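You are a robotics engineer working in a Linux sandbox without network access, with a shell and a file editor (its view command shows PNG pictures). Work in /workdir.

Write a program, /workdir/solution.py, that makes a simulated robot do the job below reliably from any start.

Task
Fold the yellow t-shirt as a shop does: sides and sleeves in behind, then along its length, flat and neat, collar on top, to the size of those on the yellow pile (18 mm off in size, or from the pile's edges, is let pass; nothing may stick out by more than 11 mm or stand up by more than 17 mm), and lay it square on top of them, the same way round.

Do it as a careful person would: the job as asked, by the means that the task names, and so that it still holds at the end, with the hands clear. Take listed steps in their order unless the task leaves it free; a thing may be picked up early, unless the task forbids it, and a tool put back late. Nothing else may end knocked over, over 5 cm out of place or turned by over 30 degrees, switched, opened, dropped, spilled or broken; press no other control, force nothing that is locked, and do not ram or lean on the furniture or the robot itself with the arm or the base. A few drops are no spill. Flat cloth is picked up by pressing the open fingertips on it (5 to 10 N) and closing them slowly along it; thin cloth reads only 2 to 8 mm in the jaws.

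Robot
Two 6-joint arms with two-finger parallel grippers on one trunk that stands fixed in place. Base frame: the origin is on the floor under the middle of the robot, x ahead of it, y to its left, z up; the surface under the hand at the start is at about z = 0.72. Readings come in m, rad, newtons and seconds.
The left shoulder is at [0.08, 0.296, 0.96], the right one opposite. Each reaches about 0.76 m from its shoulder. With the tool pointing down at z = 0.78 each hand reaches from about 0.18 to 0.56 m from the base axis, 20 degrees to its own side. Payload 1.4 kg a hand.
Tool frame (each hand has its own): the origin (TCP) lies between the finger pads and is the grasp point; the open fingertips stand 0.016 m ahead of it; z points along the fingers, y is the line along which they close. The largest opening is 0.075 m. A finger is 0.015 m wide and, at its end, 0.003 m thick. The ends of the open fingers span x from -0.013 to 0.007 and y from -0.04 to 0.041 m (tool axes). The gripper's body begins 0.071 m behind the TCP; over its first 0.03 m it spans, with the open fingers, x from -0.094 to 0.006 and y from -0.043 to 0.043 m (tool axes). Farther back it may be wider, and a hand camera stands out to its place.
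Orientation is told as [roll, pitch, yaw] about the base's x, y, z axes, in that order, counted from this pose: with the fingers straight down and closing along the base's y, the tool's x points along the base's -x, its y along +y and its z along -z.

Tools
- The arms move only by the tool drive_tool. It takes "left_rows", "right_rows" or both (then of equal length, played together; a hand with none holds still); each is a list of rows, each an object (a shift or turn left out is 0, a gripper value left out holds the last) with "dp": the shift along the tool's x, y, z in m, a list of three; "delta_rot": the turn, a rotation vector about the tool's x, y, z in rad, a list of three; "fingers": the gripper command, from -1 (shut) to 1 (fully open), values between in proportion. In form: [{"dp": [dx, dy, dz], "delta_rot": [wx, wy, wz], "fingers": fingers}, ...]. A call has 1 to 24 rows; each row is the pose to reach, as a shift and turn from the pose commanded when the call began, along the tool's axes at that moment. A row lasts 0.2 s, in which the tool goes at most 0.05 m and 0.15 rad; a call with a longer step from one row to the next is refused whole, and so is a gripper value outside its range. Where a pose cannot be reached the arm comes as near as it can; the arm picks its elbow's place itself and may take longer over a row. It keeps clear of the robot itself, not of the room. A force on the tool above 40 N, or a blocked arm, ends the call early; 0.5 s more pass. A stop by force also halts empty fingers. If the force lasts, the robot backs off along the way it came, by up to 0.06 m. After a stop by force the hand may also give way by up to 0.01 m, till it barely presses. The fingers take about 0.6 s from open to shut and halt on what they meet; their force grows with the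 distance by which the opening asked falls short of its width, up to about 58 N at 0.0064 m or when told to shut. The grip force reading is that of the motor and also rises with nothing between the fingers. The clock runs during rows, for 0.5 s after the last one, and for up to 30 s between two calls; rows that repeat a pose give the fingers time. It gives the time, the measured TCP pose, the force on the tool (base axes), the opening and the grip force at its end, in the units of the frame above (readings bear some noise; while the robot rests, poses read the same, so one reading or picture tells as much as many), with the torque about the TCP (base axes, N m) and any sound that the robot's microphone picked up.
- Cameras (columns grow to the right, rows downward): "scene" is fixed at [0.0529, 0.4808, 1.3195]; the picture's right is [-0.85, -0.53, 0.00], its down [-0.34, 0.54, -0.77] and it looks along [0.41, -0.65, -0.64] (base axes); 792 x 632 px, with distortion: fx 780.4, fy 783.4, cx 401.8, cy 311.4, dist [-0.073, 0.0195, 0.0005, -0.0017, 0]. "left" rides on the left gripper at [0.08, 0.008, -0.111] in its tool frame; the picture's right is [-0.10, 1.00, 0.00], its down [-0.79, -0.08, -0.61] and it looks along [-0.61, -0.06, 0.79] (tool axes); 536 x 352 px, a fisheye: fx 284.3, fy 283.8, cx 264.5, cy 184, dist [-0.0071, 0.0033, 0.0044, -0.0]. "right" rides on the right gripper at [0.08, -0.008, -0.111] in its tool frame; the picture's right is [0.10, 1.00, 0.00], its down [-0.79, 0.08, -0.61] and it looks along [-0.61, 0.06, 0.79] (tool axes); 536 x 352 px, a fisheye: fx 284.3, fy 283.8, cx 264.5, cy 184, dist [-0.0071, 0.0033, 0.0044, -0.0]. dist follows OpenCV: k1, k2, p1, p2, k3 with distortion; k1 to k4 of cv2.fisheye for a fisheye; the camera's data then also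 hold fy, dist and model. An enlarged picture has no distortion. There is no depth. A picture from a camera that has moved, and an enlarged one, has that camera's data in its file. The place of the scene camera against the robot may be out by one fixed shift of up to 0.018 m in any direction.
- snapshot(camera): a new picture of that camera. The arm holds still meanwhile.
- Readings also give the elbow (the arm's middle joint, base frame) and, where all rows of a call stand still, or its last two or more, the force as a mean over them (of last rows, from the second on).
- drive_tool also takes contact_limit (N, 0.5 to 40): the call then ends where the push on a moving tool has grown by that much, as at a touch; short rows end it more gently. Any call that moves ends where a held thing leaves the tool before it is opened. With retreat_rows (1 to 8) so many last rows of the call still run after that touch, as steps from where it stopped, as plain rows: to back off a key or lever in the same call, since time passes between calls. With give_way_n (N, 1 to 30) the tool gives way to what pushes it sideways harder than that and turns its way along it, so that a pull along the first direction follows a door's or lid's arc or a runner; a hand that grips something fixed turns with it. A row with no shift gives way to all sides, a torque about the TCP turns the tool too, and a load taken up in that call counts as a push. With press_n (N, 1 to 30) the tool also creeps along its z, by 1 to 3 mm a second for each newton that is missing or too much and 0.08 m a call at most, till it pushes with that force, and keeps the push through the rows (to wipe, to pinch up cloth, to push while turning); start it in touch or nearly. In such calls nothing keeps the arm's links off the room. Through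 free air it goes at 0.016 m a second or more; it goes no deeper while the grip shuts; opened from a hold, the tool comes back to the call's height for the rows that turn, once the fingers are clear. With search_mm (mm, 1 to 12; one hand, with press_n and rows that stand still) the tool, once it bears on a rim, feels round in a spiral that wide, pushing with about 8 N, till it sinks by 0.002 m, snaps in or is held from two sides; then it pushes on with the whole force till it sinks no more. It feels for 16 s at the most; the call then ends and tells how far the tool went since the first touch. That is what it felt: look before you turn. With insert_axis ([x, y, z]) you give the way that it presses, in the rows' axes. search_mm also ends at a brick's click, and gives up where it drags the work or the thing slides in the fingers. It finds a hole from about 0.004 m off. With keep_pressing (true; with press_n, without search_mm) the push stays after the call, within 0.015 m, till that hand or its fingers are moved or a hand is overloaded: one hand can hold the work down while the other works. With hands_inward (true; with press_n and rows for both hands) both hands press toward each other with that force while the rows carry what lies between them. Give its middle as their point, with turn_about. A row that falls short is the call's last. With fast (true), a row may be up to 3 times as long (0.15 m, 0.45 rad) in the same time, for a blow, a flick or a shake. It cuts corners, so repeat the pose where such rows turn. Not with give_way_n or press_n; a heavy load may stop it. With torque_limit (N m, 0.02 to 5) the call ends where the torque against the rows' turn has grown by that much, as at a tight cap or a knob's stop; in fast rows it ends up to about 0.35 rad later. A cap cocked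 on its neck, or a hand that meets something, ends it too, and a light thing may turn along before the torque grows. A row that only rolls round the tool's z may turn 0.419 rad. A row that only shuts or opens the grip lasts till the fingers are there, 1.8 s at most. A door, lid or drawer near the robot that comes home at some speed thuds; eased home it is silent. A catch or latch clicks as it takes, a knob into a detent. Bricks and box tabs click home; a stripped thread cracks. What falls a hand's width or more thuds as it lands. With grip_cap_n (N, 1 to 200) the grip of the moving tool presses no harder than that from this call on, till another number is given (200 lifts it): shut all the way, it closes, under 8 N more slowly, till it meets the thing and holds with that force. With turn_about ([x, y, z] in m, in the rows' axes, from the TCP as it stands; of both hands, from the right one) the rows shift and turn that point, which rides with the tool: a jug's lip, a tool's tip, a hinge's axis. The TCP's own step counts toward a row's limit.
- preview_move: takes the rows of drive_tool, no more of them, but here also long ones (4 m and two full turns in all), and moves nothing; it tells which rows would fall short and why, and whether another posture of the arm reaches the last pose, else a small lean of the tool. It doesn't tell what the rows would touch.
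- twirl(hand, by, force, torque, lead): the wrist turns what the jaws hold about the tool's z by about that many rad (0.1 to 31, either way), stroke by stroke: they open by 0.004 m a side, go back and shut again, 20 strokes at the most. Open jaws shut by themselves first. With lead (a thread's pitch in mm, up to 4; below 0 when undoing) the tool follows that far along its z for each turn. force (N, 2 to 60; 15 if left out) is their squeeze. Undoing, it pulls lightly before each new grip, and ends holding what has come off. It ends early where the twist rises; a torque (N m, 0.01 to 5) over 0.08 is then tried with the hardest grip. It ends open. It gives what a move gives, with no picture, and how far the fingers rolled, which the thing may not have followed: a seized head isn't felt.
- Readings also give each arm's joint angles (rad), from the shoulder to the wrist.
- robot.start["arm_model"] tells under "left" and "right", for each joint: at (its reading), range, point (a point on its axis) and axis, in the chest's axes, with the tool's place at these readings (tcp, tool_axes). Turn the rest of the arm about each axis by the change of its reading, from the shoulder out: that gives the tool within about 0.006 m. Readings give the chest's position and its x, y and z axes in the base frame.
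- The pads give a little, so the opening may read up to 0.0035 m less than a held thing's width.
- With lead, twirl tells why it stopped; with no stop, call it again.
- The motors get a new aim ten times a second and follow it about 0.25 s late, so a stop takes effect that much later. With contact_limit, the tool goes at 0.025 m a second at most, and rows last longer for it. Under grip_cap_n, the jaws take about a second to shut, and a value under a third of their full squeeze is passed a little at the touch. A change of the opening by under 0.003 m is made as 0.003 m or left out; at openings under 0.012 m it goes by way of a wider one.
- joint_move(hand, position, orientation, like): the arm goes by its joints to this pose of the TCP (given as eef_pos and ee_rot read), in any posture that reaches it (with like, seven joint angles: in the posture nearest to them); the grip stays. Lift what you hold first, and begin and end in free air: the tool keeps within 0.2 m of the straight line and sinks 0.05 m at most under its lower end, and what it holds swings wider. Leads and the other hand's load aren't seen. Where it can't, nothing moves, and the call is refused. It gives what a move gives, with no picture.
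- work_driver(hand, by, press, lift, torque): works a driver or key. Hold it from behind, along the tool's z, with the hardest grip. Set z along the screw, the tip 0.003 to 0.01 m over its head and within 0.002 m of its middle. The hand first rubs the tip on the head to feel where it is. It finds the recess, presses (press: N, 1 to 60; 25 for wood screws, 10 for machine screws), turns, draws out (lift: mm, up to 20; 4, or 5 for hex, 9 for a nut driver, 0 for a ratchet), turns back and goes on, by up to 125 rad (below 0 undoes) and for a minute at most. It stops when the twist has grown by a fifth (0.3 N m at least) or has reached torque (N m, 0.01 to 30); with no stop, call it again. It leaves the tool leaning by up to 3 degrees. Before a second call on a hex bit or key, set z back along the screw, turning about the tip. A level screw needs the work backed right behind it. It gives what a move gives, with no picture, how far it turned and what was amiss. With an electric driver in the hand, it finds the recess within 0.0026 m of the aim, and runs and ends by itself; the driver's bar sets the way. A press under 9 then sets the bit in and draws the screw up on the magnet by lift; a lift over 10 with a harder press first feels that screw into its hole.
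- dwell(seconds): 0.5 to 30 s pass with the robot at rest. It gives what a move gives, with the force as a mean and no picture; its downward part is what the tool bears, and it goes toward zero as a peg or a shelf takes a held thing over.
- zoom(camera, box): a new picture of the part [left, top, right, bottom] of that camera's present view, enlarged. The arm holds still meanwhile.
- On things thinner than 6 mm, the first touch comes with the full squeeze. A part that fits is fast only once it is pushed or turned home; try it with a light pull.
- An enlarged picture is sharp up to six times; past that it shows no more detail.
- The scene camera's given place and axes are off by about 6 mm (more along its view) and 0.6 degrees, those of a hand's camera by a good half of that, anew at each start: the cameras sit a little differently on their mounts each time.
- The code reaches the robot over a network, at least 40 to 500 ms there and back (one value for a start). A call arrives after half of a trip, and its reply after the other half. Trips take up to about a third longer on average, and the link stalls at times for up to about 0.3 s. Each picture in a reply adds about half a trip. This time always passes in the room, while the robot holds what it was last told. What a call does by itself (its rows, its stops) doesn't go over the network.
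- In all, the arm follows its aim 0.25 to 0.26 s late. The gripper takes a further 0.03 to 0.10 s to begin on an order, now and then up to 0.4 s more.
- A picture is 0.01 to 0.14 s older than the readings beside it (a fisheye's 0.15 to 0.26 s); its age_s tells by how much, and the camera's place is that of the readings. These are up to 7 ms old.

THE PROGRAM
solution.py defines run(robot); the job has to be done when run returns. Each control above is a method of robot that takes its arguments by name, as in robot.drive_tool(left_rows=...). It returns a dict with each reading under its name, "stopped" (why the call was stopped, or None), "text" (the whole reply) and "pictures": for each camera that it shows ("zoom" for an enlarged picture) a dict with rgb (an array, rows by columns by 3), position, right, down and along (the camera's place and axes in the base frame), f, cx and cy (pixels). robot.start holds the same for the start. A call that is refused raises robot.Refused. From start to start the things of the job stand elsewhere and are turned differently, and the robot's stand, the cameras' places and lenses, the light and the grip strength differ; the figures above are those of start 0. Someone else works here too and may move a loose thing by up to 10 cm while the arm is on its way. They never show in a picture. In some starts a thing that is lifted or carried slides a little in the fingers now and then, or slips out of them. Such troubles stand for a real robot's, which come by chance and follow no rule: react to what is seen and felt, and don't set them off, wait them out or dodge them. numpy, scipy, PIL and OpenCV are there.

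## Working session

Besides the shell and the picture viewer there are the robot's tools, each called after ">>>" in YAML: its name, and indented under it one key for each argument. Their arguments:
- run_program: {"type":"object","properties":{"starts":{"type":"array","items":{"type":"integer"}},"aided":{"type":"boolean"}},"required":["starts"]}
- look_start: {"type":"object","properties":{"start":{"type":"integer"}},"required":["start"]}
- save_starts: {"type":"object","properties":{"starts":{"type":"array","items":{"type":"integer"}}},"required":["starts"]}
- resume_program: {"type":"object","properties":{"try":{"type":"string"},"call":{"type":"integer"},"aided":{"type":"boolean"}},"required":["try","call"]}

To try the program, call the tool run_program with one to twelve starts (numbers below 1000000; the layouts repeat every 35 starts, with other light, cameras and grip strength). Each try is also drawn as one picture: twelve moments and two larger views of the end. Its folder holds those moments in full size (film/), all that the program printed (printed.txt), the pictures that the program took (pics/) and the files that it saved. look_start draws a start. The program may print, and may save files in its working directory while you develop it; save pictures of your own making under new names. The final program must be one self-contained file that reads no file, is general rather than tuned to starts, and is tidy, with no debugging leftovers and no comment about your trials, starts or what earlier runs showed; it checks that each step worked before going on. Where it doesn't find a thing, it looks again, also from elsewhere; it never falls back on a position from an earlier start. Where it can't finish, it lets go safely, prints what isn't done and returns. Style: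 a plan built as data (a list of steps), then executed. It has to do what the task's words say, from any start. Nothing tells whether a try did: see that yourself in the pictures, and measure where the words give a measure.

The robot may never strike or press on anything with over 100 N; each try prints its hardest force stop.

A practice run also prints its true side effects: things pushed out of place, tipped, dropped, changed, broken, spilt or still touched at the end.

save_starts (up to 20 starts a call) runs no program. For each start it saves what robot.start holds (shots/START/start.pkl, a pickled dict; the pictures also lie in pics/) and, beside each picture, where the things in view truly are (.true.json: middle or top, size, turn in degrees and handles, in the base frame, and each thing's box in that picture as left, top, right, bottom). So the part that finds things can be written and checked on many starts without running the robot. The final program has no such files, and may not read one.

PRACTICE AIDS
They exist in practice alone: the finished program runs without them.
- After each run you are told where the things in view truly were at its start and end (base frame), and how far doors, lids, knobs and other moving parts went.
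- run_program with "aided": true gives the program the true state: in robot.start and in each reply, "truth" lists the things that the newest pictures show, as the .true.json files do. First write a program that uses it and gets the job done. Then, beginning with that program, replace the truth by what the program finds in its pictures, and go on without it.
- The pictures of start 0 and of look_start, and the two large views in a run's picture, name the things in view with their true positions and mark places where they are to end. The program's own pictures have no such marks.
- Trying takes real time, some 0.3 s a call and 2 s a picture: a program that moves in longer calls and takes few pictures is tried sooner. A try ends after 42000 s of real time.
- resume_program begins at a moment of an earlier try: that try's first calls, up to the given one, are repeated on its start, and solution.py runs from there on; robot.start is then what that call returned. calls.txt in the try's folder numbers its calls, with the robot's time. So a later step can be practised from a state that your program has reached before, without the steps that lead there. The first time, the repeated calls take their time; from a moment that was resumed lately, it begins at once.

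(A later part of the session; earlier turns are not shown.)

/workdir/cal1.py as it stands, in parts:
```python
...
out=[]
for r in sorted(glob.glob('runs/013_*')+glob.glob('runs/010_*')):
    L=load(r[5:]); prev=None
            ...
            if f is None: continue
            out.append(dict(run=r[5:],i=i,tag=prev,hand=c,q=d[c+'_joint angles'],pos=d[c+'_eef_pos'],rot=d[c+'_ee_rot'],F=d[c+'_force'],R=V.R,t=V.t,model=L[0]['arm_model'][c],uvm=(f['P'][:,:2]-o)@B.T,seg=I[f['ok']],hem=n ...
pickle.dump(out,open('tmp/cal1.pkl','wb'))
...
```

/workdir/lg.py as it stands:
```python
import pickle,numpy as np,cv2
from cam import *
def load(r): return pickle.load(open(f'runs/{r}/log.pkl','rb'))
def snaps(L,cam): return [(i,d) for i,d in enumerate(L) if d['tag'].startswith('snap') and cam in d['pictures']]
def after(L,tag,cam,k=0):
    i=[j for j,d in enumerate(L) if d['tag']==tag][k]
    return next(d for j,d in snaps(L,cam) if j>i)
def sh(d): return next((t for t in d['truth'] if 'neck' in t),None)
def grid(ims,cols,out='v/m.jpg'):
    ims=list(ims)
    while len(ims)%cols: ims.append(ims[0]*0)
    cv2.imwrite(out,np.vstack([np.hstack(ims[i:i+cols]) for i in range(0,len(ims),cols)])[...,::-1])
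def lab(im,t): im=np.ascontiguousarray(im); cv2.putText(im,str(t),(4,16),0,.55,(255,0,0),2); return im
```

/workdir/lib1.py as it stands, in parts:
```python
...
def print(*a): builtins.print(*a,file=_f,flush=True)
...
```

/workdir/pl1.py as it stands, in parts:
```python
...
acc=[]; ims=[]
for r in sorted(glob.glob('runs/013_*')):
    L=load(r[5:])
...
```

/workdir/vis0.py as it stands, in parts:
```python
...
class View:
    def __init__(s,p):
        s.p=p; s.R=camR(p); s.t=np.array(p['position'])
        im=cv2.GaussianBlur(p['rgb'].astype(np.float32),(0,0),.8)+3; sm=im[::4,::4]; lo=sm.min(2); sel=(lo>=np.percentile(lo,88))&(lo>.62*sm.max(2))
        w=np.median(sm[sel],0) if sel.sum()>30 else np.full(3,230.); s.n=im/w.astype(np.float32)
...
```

View /workdir/v/m.jpg

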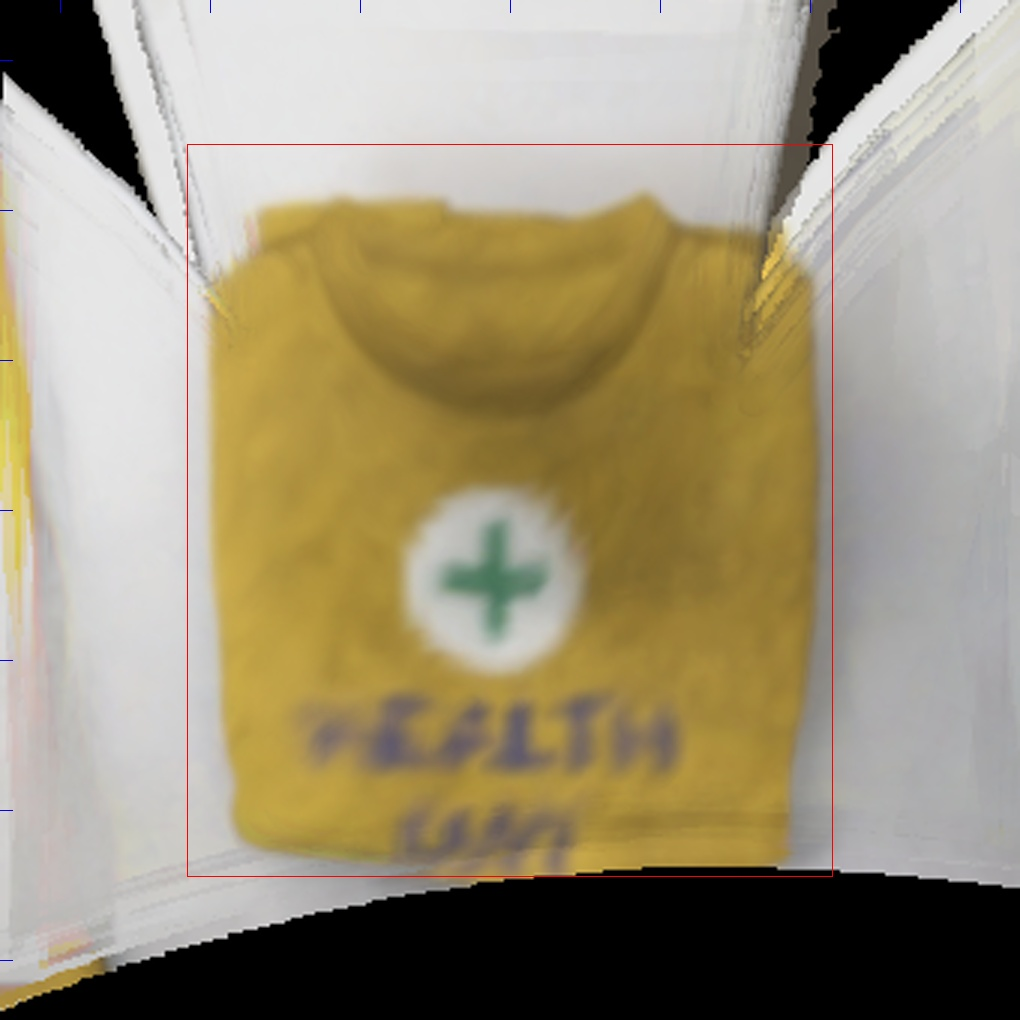

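```bash
mkdir -p /workdir/src && cd /workdir/src && cat > a_geom.py <<'EOF'
from collections import namedtuple

import cv2
import numpy as np
from scipy.interpolate import PchipInterpolator
from scipy.spatial.transform import Rotation

HANDS = ("left", "right")
TABLE = 0.72                          # height of the table top
TOOL_DOWN = np.diag([-1.0, 1.0, -1.0])
FINGERTIP = 0.016                     # how far the fingertips stand ahead of the TCP
WIDE = 0.075                          # the largest opening


class Trouble(Exception):
    """A step did not work."""


# ---------------------------------------------------------------- geometry
# A pose is (x, y, z, yaw, tilt, lean) of the fingertips, in m and degrees. The fingers close across
# the yaw; tilt swings them forward along it, lean to its right. The camera rides behind them.

def unit(degrees):
    return np.array([np.cos(np.radians(degrees)), np.sin(np.radians(degrees))])


def bearing(vector):
    return np.degrees(np.arctan2(vector[1], vector[0]))


def skew(v):
    return np.array([[0, -v[2], v[1]], [v[2], 0, -v[0]], [-v[1], v[0], 0]])


def turned(rotvec):
    return cv2.Rodrigues(np.asarray(rotvec, float))[0]


def rotvec(matrix):
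    return cv2.Rodrigues(matrix)[0].ravel()


def squared_up(axes):
    u, _, vt = np.linalg.svd(np.array(axes, float).T)
    return u @ vt


def tool_axes(yaw, tilt, lean):
    yaw, tilt, lean = np.radians([yaw, tilt, lean])
    return turned([0, 0, yaw]) @ turned([-lean, 0, 0]) @ turned([0, -tilt, 0]) @ TOOL_DOWN


def eased(count):
    """Fractions of a way, one for each row, slow at both ends."""
    t = np.arange(1, count + 1) / count
    return t - 0.8 * np.sin(2 * np.pi * t) / (2 * np.pi)


def curve(waypoints, count):
    """Rows along a smooth curve through waypoints that begin with x, y, z."""
    waypoints = np.array(waypoints, float)
    way = np.r_[0, np.cumsum(np.linalg.norm(np.diff(waypoints[:, :3], axis=0), axis=1) + 1e-4)]
    return PchipInterpolator(way / way[-1], waypoints)(eased(count))


# ---------------------------------------------------------------- arms
# An arm's error is what its readings leave out: six joint offsets (rad) and a shift (m).

ERROR_SPREAD = np.r_[np.radians([0.8, 0.5, 0.6, 2.0, 1.8, 2.2]), 0.003, 0.003, 0.005]
PLAY = np.r_[np.radians([0.1, 0.1, 0.15, 0.7, 0.5, 0.4]), 0.0015, 0.0015, 0.002]
JOINTS = [0, 1, 3, 4, 5, 6]           # the seventh listed joint is fixed


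class Arm:
    """One arm's kinematics, its latest readings and its estimated error."""

    def __init__(self, hand, start):
        model, chest = start["arm_model"][hand], np.array(start["chest position"])
        axes = np.array(model["axis"])[JOINTS]
        self.hand = hand
        self.zero = np.array(model["at"])[JOINTS]
        self.points = np.array(model["point"])[JOINTS] + chest
        self.axes = axes / np.linalg.norm(axes, axis=1, keepdims=True)
        self.zero_axes = squared_up(model["tool_axes"])
        self.zero_tip = np.array(model["tcp"]) + chest + self.zero_axes[:, 2] * FINGERTIP
        self.limits = np.array(model["range"])[JOINTS] + [0.07, -0.07]
        self.limits[2, 0] = 0.65      # a nearly straight elbow misreads forces
        self.usual_error = np.zeros(9)
        self.error = np.zeros(9)
        self.read(start)
        self.pose = np.r_[self.tip(), np.degrees(start[hand + "_ee_rot"][2]), 0, 0]

    def read(self, reply):
        self.tcp = np.array(reply[self.hand + "_eef_pos"])
        self.rotation = Rotation.from_euler("xyz", reply[self.hand + "_ee_rot"]).as_matrix() @ TOOL_DOWN
        self.joints = np.array(reply[self.hand + "_joint angles"])[JOINTS]
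        self.opening = reply[self.hand + "_opening"]

    def forward(self, joints):
        """Fingertip, tool axes, and how a turn of each joint shifts and turns the fingertip."""
        rotation, shift, points, axes = np.eye(3), np.zeros(3), np.zeros((6, 3)), np.zeros((6, 3))
        for i in range(6):
            points[i], axes[i] = rotation @ self.points[i] + shift, rotation @ self.axes[i]
            rotation = rotation @ turned(self.axes[i] * (joints[i] - self.zero[i]))
            shift = points[i] - rotation @ self.points[i]
        tip = rotation @ self.zero_tip + shift
        return tip, rotation @ self.zero_axes, np.vstack([np.cross(axes, tip - points).T, axes.T])

    def error_effect(self, joints, point=None):
        """The matrix that takes an error to the shift and turn of the fingertip, or of a point on the hand."""
        tip, _, effect = self.forward(joints)
        if point is not None:
            effect[:3] -= skew(point - tip) @ effect[3:]
        return np.hstack([effect, np.eye(6, 3)])

    def tip(self):
        """Where the fingertips truly are."""
        return self.tcp + self.rotation[:, 2] * FINGERTIP + self.error_effect(self.joints)[:3] @ self.error

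    def inverse(self, tip, rotation, joints):
        """Joints that put the fingertips there, with the nearest orientation that the arm can take."""
        weight = np.r_[1, 1, 1, 0.02, 0.02, 0.02]
        for _ in range(30):
            now, axes, effect = self.forward(joints)
            miss, effect, free = weight * np.r_[tip - now, rotvec(rotation @ axes.T)], weight[:, None] * effect, np.ones(6, bool)
            for _ in range(3):
                step = np.linalg.solve((effect * free).T @ (effect * free) + 2e-5 * np.eye(6), (effect * free).T @ miss)
                stuck = free & np.where(step < 0, joints <= self.limits[:, 0], joints >= self.limits[:, 1])
                if not stuck.any():
                    break
                free &= ~stuck
            size = np.abs(step).max()
            joints = np.clip(joints + step * min(1, 0.3 / max(size, 1e-9)), *self.limits.T)
            if size < 2e-3:
                break
        return joints

    def aims(self, poses):
        """The TCP places and tool axes to command so that the fingertips truly take these poses."""
        aims, joints = [], self.joints
        for pose in poses:
            slip = self.error_effect(joints) @ self.error
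            tip = pose[:3] - slip[:3]
            joints = self.inverse(tip, turned(-slip[3:]) @ tool_axes(*pose[3:]), joints)
            axes = self.forward(joints)[1]
            aims.append((tip - axes[:, 2] * FINGERTIP, axes))
        return aims

EOF
cat > b_vision.py <<'EOF'

# ---------------------------------------------------------------- seeing

class Picture:
    """A hand camera's picture with the table's colour as white, and the arm's posture at the time."""

    def __init__(self, data, arm):
        image = cv2.GaussianBlur(data["rgb"].astype(np.float32), (0, 0), 0.8) + 3
        few = image[::4, ::4].reshape(-1, 3)
        palest = few.min(1)
        pale = few[(palest >= np.percentile(palest, 88)) & (palest > 0.62 * few.max(1))]
        self.image = image / (np.median(pale, 0) if len(pale) > 30 else np.float32(220))
        self.focal, self.middle = np.array([data["f"], data["fy"]]), np.array([data["cx"], data["cy"]])
        self.lens = np.r_[np.array(data["dist"])[3::-1], 1]
        self.axes, self.place = squared_up([data["right"], data["down"], data["along"]]), np.array(data["position"])
        self.arm, self.effect = arm, arm.error_effect(arm.joints, self.place)
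        self.error = arm.usual_error

    def camera(self):
        slip = self.effect @ self.error
        return self.place + slip[:3], turned(slip[3:]) @ self.axes

    def pixels(self, points):
        place, axes = self.camera()
        seen = (points - place) @ axes
        aside = np.hypot(seen[..., 0], seen[..., 1]) + 1e-9
        angle = np.arctan2(aside, seen[..., 2])
        return self.middle + self.focal * seen[..., :2] * (angle * np.polyval(self.lens, angle ** 2) / aside)[..., None]

    def rays(self, pixels):
        """Directions in the camera's axes."""
        flat = (pixels - self.middle) / self.focal
        angle = radius = np.linalg.norm(flat, axis=1) + 1e-9
        for _ in range(3):
            angle = radius / np.polyval(self.lens, angle ** 2)
        return np.c_[flat * (np.sin(angle) / radius)[:, None], np.cos(angle)]

    def colours(self, pixels):
        """At a grid of pixels: yellowness, whether it is yellow cloth, whether it is white."""
        colour = cv2.remap(self.image, pixels.astype(np.float32), None, cv2.INTER_LINEAR)
        red, green, blue = np.moveaxis(colour, -1, 0)
        tint = green - blue
        cloth = (tint > 0.42 * green) & (green > 0.2) & (red < 1.45 * green)
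        return tint, cloth, (np.abs(tint) < 0.22 * green) & (green > 0.36)

    def edges(self, points, normals, reach):
        """Where cloth gives way to white along each normal: found or not, the pixel, and metres per pixel."""
        count, steps = 41, np.linspace(-reach, reach, 41)
        pixels = self.pixels(points[:, None] + normals[:, None] * steps[:, None])
        tint, cloth, white = self.colours(pixels)
        pitch = np.linalg.norm(pixels[:, -1] - pixels[:, 0], axis=1) / (count - 1) + 1e-3
        wide = np.clip(np.round(3 / pitch), 1, 9).astype(int)
        narrow, line = np.maximum(wide // 3, 1), np.arange(len(points))

        def at(values, offset):
            return values[line[:, None], np.clip(np.arange(count) + offset[:, None], 0, count - 1)]

        fall = (at(tint, -narrow) - at(tint, narrow)) * (1 - 0.3 * np.abs(steps) / reach)
        fall *= at(cloth, -wide) & (at(tint, wide) < 0.3 * at(tint, -wide)) & at(white, 2 * wide)
        best = fall.argmax(1)
        found = (fall[line, best] > 0.02) & (best > 0) & (best < count - 1)
        return found, pixels[line, best], (steps[1] - steps[0]) / pitch


class Shape:
    """A thing's outline and white badge as edge points in its own axes (u toward the collar, v to its left).

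    corners: rows of u, v, z, clockwise. give(point, normal): how far the edge there moves outward
    with each of the numbers that describe the ways in which the thing may differ from its outline.
    """

    def __init__(self, corners, badge, give=None, spread=(), keep=None, tall=False):
        self.corners, self.badge = np.array(corners, float), np.array(badge)
        self.spread, self.tall = np.array(spread, float), tall
        edge = []
        for a, b in zip(self.corners, np.roll(self.corners, -1, 0)):
            length = np.linalg.norm(b[:2] - a[:2])
            if length > 0.015:
                normal = np.array([a[1] - b[1], b[0] - a[0], 0]) / length
                edge += [(a + (b - a) * k / length, normal, False) for k in np.linspace(0.006, length - 0.006, int(length / 0.012))]
        for angle in range(0, 360, 18):
            edge.append((self.badge + np.r_[BADGE_RADIUS * unit(angle), 0], np.r_[-unit(angle), 0], True))
        edge = [e for e in edge if keep is None or keep(e[0])]
        self.points, self.normals, self.on_badge = (np.array(column) for column in zip(*edge))
        self.give = np.array([give(p, n) if give and not badge else 0 * self.spread for p, n, badge in edge])

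    def stencil(self, heading, cell):
        """A top view for matching: positive on cloth, negative on the badge and just outside."""
        half = int((np.linalg.norm(self.corners[:, :2], axis=1).max() + 0.03) / cell)
        axes = np.array([unit(heading), unit(heading + 90)]) / cell
        inside = np.zeros((2 * half + 1, 2 * half + 1), np.float32)
        cv2.fillPoly(inside, [np.int32(np.round(self.corners[:, :2] @ axes + half))], 1)
        stencil = 2 * inside - cv2.dilate(inside, np.ones((9, 9)))
        cv2.circle(stencil, tuple(int(k) for k in np.round(self.badge[:2] @ axes + half)), int(BADGE_RADIUS / cell), -2, -1)
        return stencil


class Thing:
    """Where a shape lies: its origin, its heading in degrees, and how it differs from its outline."""

    def __init__(self, shape, place, heading, form=None):
        self.shape, self.place, self.heading = shape, np.array(place, float), float(heading)
        self.form = 0 * shape.spread if form is None else form
        self.edge_count, self.agreement = 0, 0.0

    def at(self, u, v):
        return self.place + u * unit(self.heading) + v * unit(self.heading + 90)

    def outline(self):
        axes = turned([0, 0, np.radians(self.heading)]).T
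        normals = self.shape.normals @ axes
        return self.shape.points @ axes + np.r_[self.place, 0] + normals * (self.shape.give @ self.form)[:, None], normals


def search(pictures, shape, area, headings):
    """The best match of a shape, its origin within an area (x from, x to, y from, y to), in a top view."""
    cell = 0.006
    stencils = [shape.stencil(heading, cell) for heading in headings]
    margin = len(stencils[0]) // 2 * cell
    x, y = np.meshgrid(np.arange(area[0] - margin, area[1] + margin + cell, cell), np.arange(area[2] - margin, area[3] + margin + cell, cell))
    votes = np.zeros(x.shape, np.float32)
    for picture in pictures:
        _, cloth, white = picture.colours(picture.pixels(np.dstack([x, y, np.full(x.shape, shape.badge[2])])))
        votes += cloth.astype(np.float32) - white
    matches = [cv2.minMaxLoc(cv2.matchTemplate(np.clip(votes, -1, 1), stencil, cv2.TM_CCORR)) for stencil in stencils]
    best = int(np.argmax([match[1] for match in matches]))
    return Thing(shape, np.array([area[0], area[2]]) + cell * np.array(matches[best][3]), headings[best])


def fit(pictures, guess, doubt=0.05, arm_doubt=PLAY, reaches=(0.045, 0.03, 0.018, 0.01, 0.008)):
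    """Move a thing's outline onto the edges in the pictures, and refine the arms' errors with it.

    The unknowns are the thing's place, heading and form, an error for each arm and some play for each picture.
    """
    shape, size = guess.shape, 3 + len(guess.form)
    spread = np.r_[doubt, doubt, doubt * 4, shape.spread, np.tile(arm_doubt, 2), np.tile(PLAY, len(pictures))]
    slots = [(size + 9 * HANDS.index(p.arm.hand) + np.arange(9), size + 18 + 9 * i + np.arange(9)) for i, p in enumerate(pictures)]
    unknown = np.zeros(len(spread))

    def apply():
        for picture, (shared, own) in zip(pictures, slots):
            picture.error = picture.arm.usual_error + unknown[shared] + unknown[own]
        return Thing(shape, guess.place + unknown[:2], guess.heading + np.degrees(unknown[2]), guess.form + unknown[3:size])

    def in_sight(picture, points, normals):
        """The sides of a tall thing that face the camera show its lower layers, not its outline."""
        facing = ((picture.camera()[0] - points) * normals).sum(1) > 0.005
        return shape.on_badge | ~(facing & shape.tall)

    thing = apply()
    for reach in reaches:
        points, normals = thing.outline()
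        marks = []
        for picture in pictures:
            found, pixels, grain = picture.edges(points, normals, reach)
            found &= in_sight(picture, points, normals)
            marks.append((found, picture.rays(pixels[found]), np.hypot(grain[found], 0.002)))
        for _ in range(2):
            normal_matrix, pull, thing_count = np.diag(spread ** -2.0), unknown * spread ** -2.0, 0
            for picture, (shared, own), (found, rays, noise) in zip(pictures, slots, marks):
                place, axes = picture.camera()
                point, normal, way = points[found], normals[found], rays @ axes.T
                way *= ((point[:, 2] - place[2]) / way[:, 2])[:, None]
                miss = ((place + way - point) * normal).sum(1)
                slide = np.c_[normal[:, :2], -(normal * way).sum(1) / way[:, 2]]
                slope = np.zeros((len(miss), len(unknown)))
                slope[:, :2], slope[:, 3:size] = -normal[:, :2], -shape.give[found]
                slope[:, 2] = -np.cross(place + way - np.r_[thing.place, 0], normal)[:, 2]
                slope[:, shared] = slope[:, own] = np.c_[slide, np.cross(way, slide)] @ picture.effect
                weight = 1 / noise ** 2 / (1 + (miss / np.maximum(1.5 * noise, reach / 4)) ** 2)
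                normal_matrix += (slope.T * weight) @ slope
                pull += (slope.T * weight) @ miss
                thing_count += int((np.abs(miss) < 2 * noise).sum())
            unknown -= np.linalg.solve(normal_matrix, pull)
            thing = apply()
            points, normals = thing.outline()
    wrong = 0
    for picture in pictures:
        _, cloth, white = picture.colours(picture.pixels(points[:, None] + normals[:, None] * np.array([[-0.012], [0.012]])))
        wrong += int(((white[:, 0] | cloth[:, 1]) & in_sight(picture, points, normals) & ~shape.on_badge).sum())
    thing.edge_count, thing.agreement = thing_count, thing_count / max(thing_count + wrong, 1)
    return thing

EOF
cat > c_shapes.py <<'EOF'

# ---------------------------------------------------------------- the shirts

BADGE_RADIUS = 0.030
HEM = -0.2435                         # the shirt's origin lies halfway along it, where it is folded
BADGE = 0.1165
NECK = [(0.2435, 0.071), (0.257, 0.059), (0.2465, 0.038), (0.242, 0.015)]
SIDE = [(HEM, 0.184), (0.0515, 0.185), (0.0385, 0.222), (0.1395, 0.286), (0.2155, 0.150)]
WIDTH, LENGTH, PILE_TOP = 0.215, 0.244, TABLE + 0.062


def both_sides(half, height):
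    return [(u, v, height) for u, v in half] + [(u, -v, height) for u, v in reversed(half)]


def strip_give(point, normal):
    """Each long edge may stand in or out at the hem, the middle and the shoulder; the hem may shift and slant."""
    along = [np.interp(point[0], [HEM, 0, 0.22], k) for k in np.eye(3)]
    return np.r_[np.multiply(along, normal[1] > 0.9), np.multiply(along, normal[1] < -0.9),
                 np.multiply([1, point[1] / 0.1], normal[0] < -0.9)]


def folded_give(point, normal):
    """Each of the four edges may stand in or out, and slant."""
    sides = np.array([normal[0], -normal[0], normal[1], -normal[1]]) > 0.7
    return np.r_[sides, sides * point[[1, 1, 0, 0]] / 0.1]


SHIRT = Shape(both_sides(SIDE + NECK, TABLE + 0.0035), (BADGE, 0, TABLE + 0.006))
FLAP = Shape(SHIRT.corners, SHIRT.badge, keep=lambda point: point[1] > 0.17)
STRIP = Shape(both_sides([(HEM, 0.105), (0.225, 0.105)] + NECK, TABLE + 0.007), (BADGE, 0, TABLE + 0.011),
              strip_give, [0.012] * 6 + [0.004, 0.008])
EOF
cd /workdir && cat > off.py <<'EOF'
"""offline helpers: run the program's own vision on logged pictures"""
import pickle,numpy as np,cv2,glob,time
from lg import load,snaps,after,sh,grid,lab
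exec(''.join(open(f'/workdir/src/{f}.py').read() for f in('a_geom','b_vision','c_shapes')))
np.set_printoptions(precision=1,suppress=True,linewidth=200)
def arms(L): return {h:Arm(h,L[0]) for h in HANDS}
def pic(A,d,h=None):
    h=h or next(iter(d['pictures'])); A[h].read(d); return Picture(d['pictures'][h],A[h])
def pics(A,L,tag,k=0,hands=HANDS):
    i=[j for j,d in enumerate(L) if d['tag']==tag][k]+1; out=[]
    while i<len(L) and L[i]['tag'].startswith('snap'):
        if next(iter(L[i]['pictures'])) in hands: out.append(pic(A,L[i])); out[-1].truth=L[i].get('truth')
        i+=1
    return out
def tshirt(P):
    t=next(x for p in P for x in p.truth if 'neck' in x); return t
def flat_truth(t):
    c=np.array(t['own_corners'])[:,:2]; o=(c[0]+c[1])/2; hd=bearing(np.array(t['neck'][:2])-o); return Thing(SHIRT,o-unit(hd)*HEM,hd)
def pile_truth(P):
    t=max((x for p in P for x in p.truth if x['name'].startswith('folded')),key=lambda x:x['centre'][2]); return np.array(t['centre'][:2]),t['yaw']+90
def calibrate(A,L,truth=False):
    P=pics(A,L,'look',0)+pics(A,L,'look',1)
    g=flat_truth(tshirt(P)) if truth else search(P,SHIRT,(.3,.65,-.2,.3),np.arange(-30,31,5))
    t=fit(P,g,1e-4 if truth else .05,ERROR_SPREAD,(.06,.045,.03,.018,.01,.008))
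    for h in HANDS: A[h].usual_error=A[h].error=np.mean([p.error for p in P if p.arm.hand==h],0)
    return t,g,P
def draw(p,t,txt=''):
    im=np.ascontiguousarray(np.clip(p.image*215,0,255).astype(np.uint8)); X,N=t.outline(); ok,uv,_=p.edges(X,N,.008)
    for q,k in zip(p.pixels(X),ok): cv2.circle(im,tuple(int(x) for x in np.clip(q,-999,999)),2,(0,0,255) if k else (255,0,0),-1)
    return lab(im,txt)
def topview(p,place,hd,z,ur=.17,vr=.17,res=.001):
    U,V=np.meshgrid(np.arange(ur,-ur,-res),np.arange(vr,-vr,-res),indexing='ij'); X=np.dstack([place+U[...,None]*unit(hd)+V[...,None]*unit(hd+90),U*0+z])
    return cv2.remap(p.image,p.pixels(X).astype(np.float32),None,cv2.INTER_LINEAR)
RUNS=[r[5:] for r in sorted(glob.glob('runs/013_*')+glob.glob('runs/010_*'))]
EOF
cat > t2.py <<'EOF'
from off import *
for r in RUNS:
    L=load(r); A=arms(L); t0=time.time(); t,g,P=calibrate(A,L); dt=time.time()-t0; T=flat_truth(tshirt(P))
    print(r,'coarse',(g.place-T.place)*1e3,'fit',(t.place-T.place)*1e3,round(t.heading-T.heading,1),t.edge_count,round(t.agreement,2),round(dt,2),np.degrees(A['left'].error[:6]),A['left'].error[6:]*1e3)
EOF
python3 t2.py
```

```text
010_start0 coarse [ 3.2 -8.6] fit [-4.   2.5] 0.0 319 1.0 0.1 [-0.6  0.   0.1  1.1 -0.   2.2] [0.3 1.1 0.3]
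010_start1 coarse [-12.1  -4.8] fit [ 2.7 -0.5] 0.4 336 1.0 0.1 [-0.9 -0.1 -0.1  0.4 -1.   0.6] [0.6 2.5 1.7]
010_start13 coarse [-5.1 -4.2] fit [7.8 2.8] 0.6 287 1.0 0.13 [-0.6 -0.1 -0.1  1.2  1.4  1. ] [0.4 1.4 3.1]
010_start16 coarse [ -4.  -13.2] fit [-3.3 11.5] 2.9 296 1.0 0.1 [ 0.3 -0.1 -0.1  2.5  2.4 -3.4] [0.1 0.3 5.7]
010_start19 coarse [-16.8   5.4] fit [ 0.3 -4.9] -0.2 294 1.0 0.1 [-0.9 -0.3 -0.3  0.  -1.6  0.1] [0.8 2.7 5.7]
010_start26 coarse [39.   2.2] fit [-17.8  -0.9] 0.0 327 1.0 0.12 [-0.5  0.1  0.2  3.4 -1.9 -0.1] [0.5 1.5 2.1]
010_start3 coarse [-10.  27.] fit [-0.8 -7.2] -1.2 308 1.0 0.15 [ 0.3 -0.5 -0.5 -2.3  0.3 -2.3] [-1.   0.5  4.5]
010_start30 coarse [-14.5  -9.4] fit [8.6 0.7] -0.3 312 1.0 0.11 [-0.4 -0.2 -0.3 -0.7  1.7 -0.9] [0.4 1.4 3.7]
010_start34 coarse [-39.3   9.2] fit [4.1 0.4] -0.5 303 1.0 0.11 [-0.3 -0.4 -0.5 -2.9 -0.2 -0.5] [-0.2  1.3  3.4]Traceback (most recent call last):
  File "/workdir/t2.py", line 3, in <module>
    L=load(r); A=arms(L); t0=time.time(); t,g,P=calibrate(A,L); dt=time.time()-t0; T=flat_truth(tshirt(P))
                                                ~~~~~~~~~^^^^^
  File "/workdir/off.py", line 22, in calibrate
    P=pics(A,L,'look',0)+pics(A,L,'look',1)
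      ~~~~^^^^^^^^^^^^^^
  File "/workdir/off.py", line 10, in pics
    i=[j for j,d in enumerate(L) if d['tag']==tag][k]+1; out=[]
      ~~~~~~~~~~~~~~~~~~~~~~~~~~~~~~~~~~~~~~~~~~~~^^^
IndexError: list index out of range
```

```bash
cd /workdir; ls; ls src; wc -l src/* e6.py lib1.py lib2.py off.py t2.py; nproc
```

```text
cal1.py
cal2.py
cal3.py
cal4.py
cal5.py
cam.py
e1.py
e2.py
e3.py
e4.py
e5.py
e6.py
fake.py
kin.py
lg.py
lib0.py
lib1.py
lib2.py
mk5.py
mk6.py
mkvar.py
mont.py
off.py
p1.py
p2.py
p3.py
pics
pl1.py
rep.py
runs
seg.py
shots
solution.py
src
start0
t1.py
t2.py
tfake.py
tmp
truths.py
v
vis0.py
a_geom.py
b_vision.py
c_shapes.py
  148 src/a_geom.py
  183 src/b_vision.py
   32 src/c_shapes.py
  104 e6.py
  111 lib1.py
   28 lib2.py
   34 off.py
    4 t2.py
  644 total
2
```

```bash
cd /workdir; cat src/a_geom.py src/b_vision.py src/c_shapes.py
```

```text
from collections import namedtuple

import cv2
import numpy as np
from scipy.interpolate import PchipInterpolator
from scipy.spatial.transform import Rotation

HANDS = ("left", "right")
TABLE = 0.72                          # height of the table top
TOOL_DOWN = np.diag([-1.0, 1.0, -1.0])
FINGERTIP = 0.016                     # how far the fingertips stand ahead of the TCP
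WIDE = 0.075                          # the largest opening


class Trouble(Exception):
    """A step did not work."""


# ---------------------------------------------------------------- geometry
# A pose is (x, y, z, yaw, tilt, lean) of the fingertips, in m and degrees. The fingers close across
# the yaw; tilt swings them forward along it, lean to its right. The camera rides behind them.

def unit(degrees):
    return np.array([np.cos(np.radians(degrees)), np.sin(np.radians(degrees))])


def bearing(vector):
    return np.degrees(np.arctan2(vector[1], vector[0]))


def skew(v):
    return np.array([[0, -v[2], v[1]], [v[2], 0, -v[0]], [-v[1], v[0], 0]])


def turned(rotvec):
    return cv2.Rodrigues(np.asarray(rotvec, float))[0]


def rotvec(matrix):
    return cv2.Rodrigues(matrix)[0].ravel()


def squared_up(axes):
    u, _, vt = np.linalg.svd(np.array(axes, float).T)
    return u @ vt


def tool_axes(yaw, tilt, lean):
    yaw, tilt, lean = np.radians([yaw, tilt, lean])
    return turned([0, 0, yaw]) @ turned([-lean, 0, 0]) @ turned([0, -tilt, 0]) @ TOOL_DOWN


def eased(count):
    """Fractions of a way, one for each row, slow at both ends."""
    t = np.arange(1, count + 1) / count
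    return t - 0.8 * np.sin(2 * np.pi * t) / (2 * np.pi)


def curve(waypoints, count):
    """Rows along a smooth curve through waypoints that begin with x, y, z."""
    waypoints = np.array(waypoints, float)
    way = np.r_[0, np.cumsum(np.linalg.norm(np.diff(waypoints[:, :3], axis=0), axis=1) + 1e-4)]
    return PchipInterpolator(way / way[-1], waypoints)(eased(count))


# ---------------------------------------------------------------- arms
# An arm's error is what its readings leave out: six joint offsets (rad) and a shift (m).

ERROR_SPREAD = np.r_[np.radians([0.8, 0.5, 0.6, 2.0, 1.8, 2.2]), 0.003, 0.003, 0.005]
PLAY = np.r_[np.radians([0.1, 0.1, 0.15, 0.7, 0.5, 0.4]), 0.0015, 0.0015, 0.002]
JOINTS = [0, 1, 3, 4, 5, 6]           # the seventh listed joint is fixed


class Arm:
    """One arm's kinematics, its latest readings and its estimated error."""

    def __init__(self, hand, start):
        model, chest = start["arm_model"][hand], np.array(start["chest position"])
        axes = np.array(model["axis"])[JOINTS]
        self.hand = hand
        self.zero = np.array(model["at"])[JOINTS]
        self.points = np.array(model["point"])[JOINTS] + chest
        self.axes = axes / np.linalg.norm(axes, axis=1, keepdims=True)
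        self.zero_axes = squared_up(model["tool_axes"])
        self.zero_tip = np.array(model["tcp"]) + chest + self.zero_axes[:, 2] * FINGERTIP
        self.limits = np.array(model["range"])[JOINTS] + [0.07, -0.07]
        self.limits[2, 0] = 0.65      # a nearly straight elbow misreads forces
        self.usual_error = np.zeros(9)
        self.error = np.zeros(9)
        self.read(start)
        self.pose = np.r_[self.tip(), np.degrees(start[hand + "_ee_rot"][2]), 0, 0]

    def read(self, reply):
        self.tcp = np.array(reply[self.hand + "_eef_pos"])
        self.rotation = Rotation.from_euler("xyz", reply[self.hand + "_ee_rot"]).as_matrix() @ TOOL_DOWN
        self.joints = np.array(reply[self.hand + "_joint angles"])[JOINTS]
        self.opening = reply[self.hand + "_opening"]

    def forward(self, joints):
        """Fingertip, tool axes, and how a turn of each joint shifts and turns the fingertip."""
        rotation, shift, points, axes = np.eye(3), np.zeros(3), np.zeros((6, 3)), np.zeros((6, 3))
        for i in range(6):
            points[i], axes[i] = rotation @ self.points[i] + shift, rotation @ self.axes[i]
            rotation = rotation @ turned(self.axes[i] * (joints[i] - self.zero[i]))
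            shift = points[i] - rotation @ self.points[i]
        tip = rotation @ self.zero_tip + shift
        return tip, rotation @ self.zero_axes, np.vstack([np.cross(axes, tip - points).T, axes.T])

    def error_effect(self, joints, point=None):
        """The matrix that takes an error to the shift and turn of the fingertip, or of a point on the hand."""
        tip, _, effect = self.forward(joints)
        if point is not None:
            effect[:3] -= skew(point - tip) @ effect[3:]
        return np.hstack([effect, np.eye(6, 3)])

    def tip(self):
        """Where the fingertips truly are."""
        return self.tcp + self.rotation[:, 2] * FINGERTIP + self.error_effect(self.joints)[:3] @ self.error

    def inverse(self, tip, rotation, joints):
        """Joints that put the fingertips there, with the nearest orientation that the arm can take."""
        weight = np.r_[1, 1, 1, 0.02, 0.02, 0.02]
        for _ in range(30):
            now, axes, effect = self.forward(joints)
            miss, effect, free = weight * np.r_[tip - now, rotvec(rotation @ axes.T)], weight[:, None] * effect, np.ones(6, bool)
            for _ in range(3):
                step = np.linalg.solve((effect * free).T @ (effect * free) + 2e-5 * np.eye(6), (effect * free).T @ miss)
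                stuck = free & np.where(step < 0, joints <= self.limits[:, 0], joints >= self.limits[:, 1])
                if not stuck.any():
                    break
                free &= ~stuck
            size = np.abs(step).max()
            joints = np.clip(joints + step * min(1, 0.3 / max(size, 1e-9)), *self.limits.T)
            if size < 2e-3:
                break
        return joints

    def aims(self, poses):
        """The TCP places and tool axes to command so that the fingertips truly take these poses."""
        aims, joints = [], self.joints
        for pose in poses:
            slip = self.error_effect(joints) @ self.error
            tip = pose[:3] - slip[:3]
            joints = self.inverse(tip, turned(-slip[3:]) @ tool_axes(*pose[3:]), joints)
            axes = self.forward(joints)[1]
            aims.append((tip - axes[:, 2] * FINGERTIP, axes))
        return aims


# ---------------------------------------------------------------- seeing

class Picture:
    """A hand camera's picture with the table's colour as white, and the arm's posture at the time."""

    def __init__(self, data, arm):
        image = cv2.GaussianBlur(data["rgb"].astype(np.float32), (0, 0), 0.8) + 3
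        few = image[::4, ::4].reshape(-1, 3)
        palest = few.min(1)
        pale = few[(palest >= np.percentile(palest, 88)) & (palest > 0.62 * few.max(1))]
        self.image = image / (np.median(pale, 0) if len(pale) > 30 else np.float32(220))
        self.focal, self.middle = np.array([data["f"], data["fy"]]), np.array([data["cx"], data["cy"]])
        self.lens = np.r_[np.array(data["dist"])[3::-1], 1]
        self.axes, self.place = squared_up([data["right"], data["down"], data["along"]]), np.array(data["position"])
        self.arm, self.effect = arm, arm.error_effect(arm.joints, self.place)
        self.error = arm.usual_error

    def camera(self):
        slip = self.effect @ self.error
        return self.place + slip[:3], turned(slip[3:]) @ self.axes

    def pixels(self, points):
        place, axes = self.camera()
        seen = (points - place) @ axes
        aside = np.hypot(seen[..., 0], seen[..., 1]) + 1e-9
        angle = np.arctan2(aside, seen[..., 2])
        return self.middle + self.focal * seen[..., :2] * (angle * np.polyval(self.lens, angle ** 2) / aside)[..., None]

    def rays(self, pixels):
        """Directions in the camera's axes."""
        flat = (pixels - self.middle) / self.focal
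        angle = radius = np.linalg.norm(flat, axis=1) + 1e-9
        for _ in range(3):
            angle = radius / np.polyval(self.lens, angle ** 2)
        return np.c_[flat * (np.sin(angle) / radius)[:, None], np.cos(angle)]

    def colours(self, pixels):
        """At a grid of pixels: yellowness, whether it is yellow cloth, whether it is white."""
        colour = cv2.remap(self.image, pixels.astype(np.float32), None, cv2.INTER_LINEAR)
        red, green, blue = np.moveaxis(colour, -1, 0)
        tint = green - blue
        cloth = (tint > 0.42 * green) & (green > 0.2) & (red < 1.45 * green)
        return tint, cloth, (np.abs(tint) < 0.22 * green) & (green > 0.36)

    def edges(self, points, normals, reach):
        """Where cloth gives way to white along each normal: found or not, the pixel, and metres per pixel."""
        count, steps = 41, np.linspace(-reach, reach, 41)
        pixels = self.pixels(points[:, None] + normals[:, None] * steps[:, None])
        tint, cloth, white = self.colours(pixels)
        pitch = np.linalg.norm(pixels[:, -1] - pixels[:, 0], axis=1) / (count - 1) + 1e-3
        wide = np.clip(np.round(3 / pitch), 1, 9).astype(int)
        narrow, line = np.maximum(wide // 3, 1), np.arange(len(points))

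        def at(values, offset):
            return values[line[:, None], np.clip(np.arange(count) + offset[:, None], 0, count - 1)]

        fall = (at(tint, -narrow) - at(tint, narrow)) * (1 - 0.3 * np.abs(steps) / reach)
        fall *= at(cloth, -wide) & (at(tint, wide) < 0.3 * at(tint, -wide)) & at(white, 2 * wide)
        best = fall.argmax(1)
        found = (fall[line, best] > 0.02) & (best > 0) & (best < count - 1)
        return found, pixels[line, best], (steps[1] - steps[0]) / pitch


class Shape:
    """A thing's outline and white badge as edge points in its own axes (u toward the collar, v to its left).

    corners: rows of u, v, z, clockwise. give(point, normal): how far the edge there moves outward
    with each of the numbers that describe the ways in which the thing may differ from its outline.
    """

    def __init__(self, corners, badge, give=None, spread=(), keep=None, tall=False):
        self.corners, self.badge = np.array(corners, float), np.array(badge)
        self.spread, self.tall = np.array(spread, float), tall
        edge = []
        for a, b in zip(self.corners, np.roll(self.corners, -1, 0)):
            length = np.linalg.norm(b[:2] - a[:2])
            if length > 0.015:
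                normal = np.array([a[1] - b[1], b[0] - a[0], 0]) / length
                edge += [(a + (b - a) * k / length, normal, False) for k in np.linspace(0.006, length - 0.006, int(length / 0.012))]
        for angle in range(0, 360, 18):
            edge.append((self.badge + np.r_[BADGE_RADIUS * unit(angle), 0], np.r_[-unit(angle), 0], True))
        edge = [e for e in edge if keep is None or keep(e[0])]
        self.points, self.normals, self.on_badge = (np.array(column) for column in zip(*edge))
        self.give = np.array([give(p, n) if give and not badge else 0 * self.spread for p, n, badge in edge])

    def stencil(self, heading, cell):
        """A top view for matching: positive on cloth, negative on the badge and just outside."""
        half = int((np.linalg.norm(self.corners[:, :2], axis=1).max() + 0.03) / cell)
        axes = np.array([unit(heading), unit(heading + 90)]) / cell
        inside = np.zeros((2 * half + 1, 2 * half + 1), np.float32)
        cv2.fillPoly(inside, [np.int32(np.round(self.corners[:, :2] @ axes + half))], 1)
        stencil = 2 * inside - cv2.dilate(inside, np.ones((9, 9)))
        cv2.circle(stencil, tuple(int(k) for k in np.round(self.badge[:2] @ axes + half)), int(BADGE_RADIUS / cell), -2, -1)
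        return stencil


class Thing:
    """Where a shape lies: its origin, its heading in degrees, and how it differs from its outline."""

    def __init__(self, shape, place, heading, form=None):
        self.shape, self.place, self.heading = shape, np.array(place, float), float(heading)
        self.form = 0 * shape.spread if form is None else form
        self.edge_count, self.agreement = 0, 0.0

    def at(self, u, v):
        return self.place + u * unit(self.heading) + v * unit(self.heading + 90)

    def outline(self):
        axes = turned([0, 0, np.radians(self.heading)]).T
        normals = self.shape.normals @ axes
        return self.shape.points @ axes + np.r_[self.place, 0] + normals * (self.shape.give @ self.form)[:, None], normals


def search(pictures, shape, area, headings):
    """The best match of a shape, its origin within an area (x from, x to, y from, y to), in a top view."""
    cell = 0.006
    stencils = [shape.stencil(heading, cell) for heading in headings]
    margin = len(stencils[0]) // 2 * cell
    x, y = np.meshgrid(np.arange(area[0] - margin, area[1] + margin + cell, cell), np.arange(area[2] - margin, area[3] + margin + cell, cell))
    votes = np.zeros(x.shape, np.float32)
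    for picture in pictures:
        _, cloth, white = picture.colours(picture.pixels(np.dstack([x, y, np.full(x.shape, shape.badge[2])])))
        votes += cloth.astype(np.float32) - white
    matches = [cv2.minMaxLoc(cv2.matchTemplate(np.clip(votes, -1, 1), stencil, cv2.TM_CCORR)) for stencil in stencils]
    best = int(np.argmax([match[1] for match in matches]))
    return Thing(shape, np.array([area[0], area[2]]) + cell * np.array(matches[best][3]), headings[best])


def fit(pictures, guess, doubt=0.05, arm_doubt=PLAY, reaches=(0.045, 0.03, 0.018, 0.01, 0.008)):
    """Move a thing's outline onto the edges in the pictures, and refine the arms' errors with it.

    The unknowns are the thing's place, heading and form, an error for each arm and some play for each picture.
    """
    shape, size = guess.shape, 3 + len(guess.form)
    spread = np.r_[doubt, doubt, doubt * 4, shape.spread, np.tile(arm_doubt, 2), np.tile(PLAY, len(pictures))]
    slots = [(size + 9 * HANDS.index(p.arm.hand) + np.arange(9), size + 18 + 9 * i + np.arange(9)) for i, p in enumerate(pictures)]
    unknown = np.zeros(len(spread))

    def apply():
        for picture, (shared, own) in zip(pictures, slots):
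            picture.error = picture.arm.usual_error + unknown[shared] + unknown[own]
        return Thing(shape, guess.place + unknown[:2], guess.heading + np.degrees(unknown[2]), guess.form + unknown[3:size])

    def in_sight(picture, points, normals):
        """The sides of a tall thing that face the camera show its lower layers, not its outline."""
        facing = ((picture.camera()[0] - points) * normals).sum(1) > 0.005
        return shape.on_badge | ~(facing & shape.tall)

    thing = apply()
    for reach in reaches:
        points, normals = thing.outline()
        marks = []
        for picture in pictures:
            found, pixels, grain = picture.edges(points, normals, reach)
            found &= in_sight(picture, points, normals)
            marks.append((found, picture.rays(pixels[found]), np.hypot(grain[found], 0.002)))
        for _ in range(2):
            normal_matrix, pull, thing_count = np.diag(spread ** -2.0), unknown * spread ** -2.0, 0
            for picture, (shared, own), (found, rays, noise) in zip(pictures, slots, marks):
                place, axes = picture.camera()
                point, normal, way = points[found], normals[found], rays @ axes.T
                way *= ((point[:, 2] - place[2]) / way[:, 2])[:, None]
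                miss = ((place + way - point) * normal).sum(1)
                slide = np.c_[normal[:, :2], -(normal * way).sum(1) / way[:, 2]]
                slope = np.zeros((len(miss), len(unknown)))
                slope[:, :2], slope[:, 3:size] = -normal[:, :2], -shape.give[found]
                slope[:, 2] = -np.cross(place + way - np.r_[thing.place, 0], normal)[:, 2]
                slope[:, shared] = slope[:, own] = np.c_[slide, np.cross(way, slide)] @ picture.effect
                weight = 1 / noise ** 2 / (1 + (miss / np.maximum(1.5 * noise, reach / 4)) ** 2)
                normal_matrix += (slope.T * weight) @ slope
                pull += (slope.T * weight) @ miss
                thing_count += int((np.abs(miss) < 2 * noise).sum())
            unknown -= np.linalg.solve(normal_matrix, pull)
            thing = apply()
            points, normals = thing.outline()
    wrong = 0
    for picture in pictures:
        _, cloth, white = picture.colours(picture.pixels(points[:, None] + normals[:, None] * np.array([[-0.012], [0.012]])))
        wrong += int(((white[:, 0] | cloth[:, 1]) & in_sight(picture, points, normals) & ~shape.on_badge).sum())
    thing.edge_count, thing.agreement = thing_count, thing_count / max(thing_count + wrong, 1)
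    return thing


# ---------------------------------------------------------------- the shirts

BADGE_RADIUS = 0.030
HEM = -0.2435                         # the shirt's origin lies halfway along it, where it is folded
BADGE = 0.1165
NECK = [(0.2435, 0.071), (0.257, 0.059), (0.2465, 0.038), (0.242, 0.015)]
SIDE = [(HEM, 0.184), (0.0515, 0.185), (0.0385, 0.222), (0.1395, 0.286), (0.2155, 0.150)]
WIDTH, LENGTH, PILE_TOP = 0.215, 0.244, TABLE + 0.062


def both_sides(half, height):
    return [(u, v, height) for u, v in half] + [(u, -v, height) for u, v in reversed(half)]


def strip_give(point, normal):
    """Each long edge may stand in or out at the hem, the middle and the shoulder; the hem may shift and slant."""
    along = [np.interp(point[0], [HEM, 0, 0.22], k) for k in np.eye(3)]
    return np.r_[np.multiply(along, normal[1] > 0.9), np.multiply(along, normal[1] < -0.9),
                 np.multiply([1, point[1] / 0.1], normal[0] < -0.9)]


def folded_give(point, normal):
    """Each of the four edges may stand in or out, and slant."""
    sides = np.array([normal[0], -normal[0], normal[1], -normal[1]]) > 0.7
    return np.r_[sides, sides * point[[1, 1, 0, 0]] / 0.1]


SHIRT = Shape(both_sides(SIDE + NECK, TABLE + 0.0035), (BADGE, 0, TABLE + 0.006))
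FLAP = Shape(SHIRT.corners, SHIRT.badge, keep=lambda point: point[1] > 0.17)
STRIP = Shape(both_sides([(HEM, 0.105), (0.225, 0.105)] + NECK, TABLE + 0.007), (BADGE, 0, TABLE + 0.011),
              strip_give, [0.012] * 6 + [0.004, 0.008])
```

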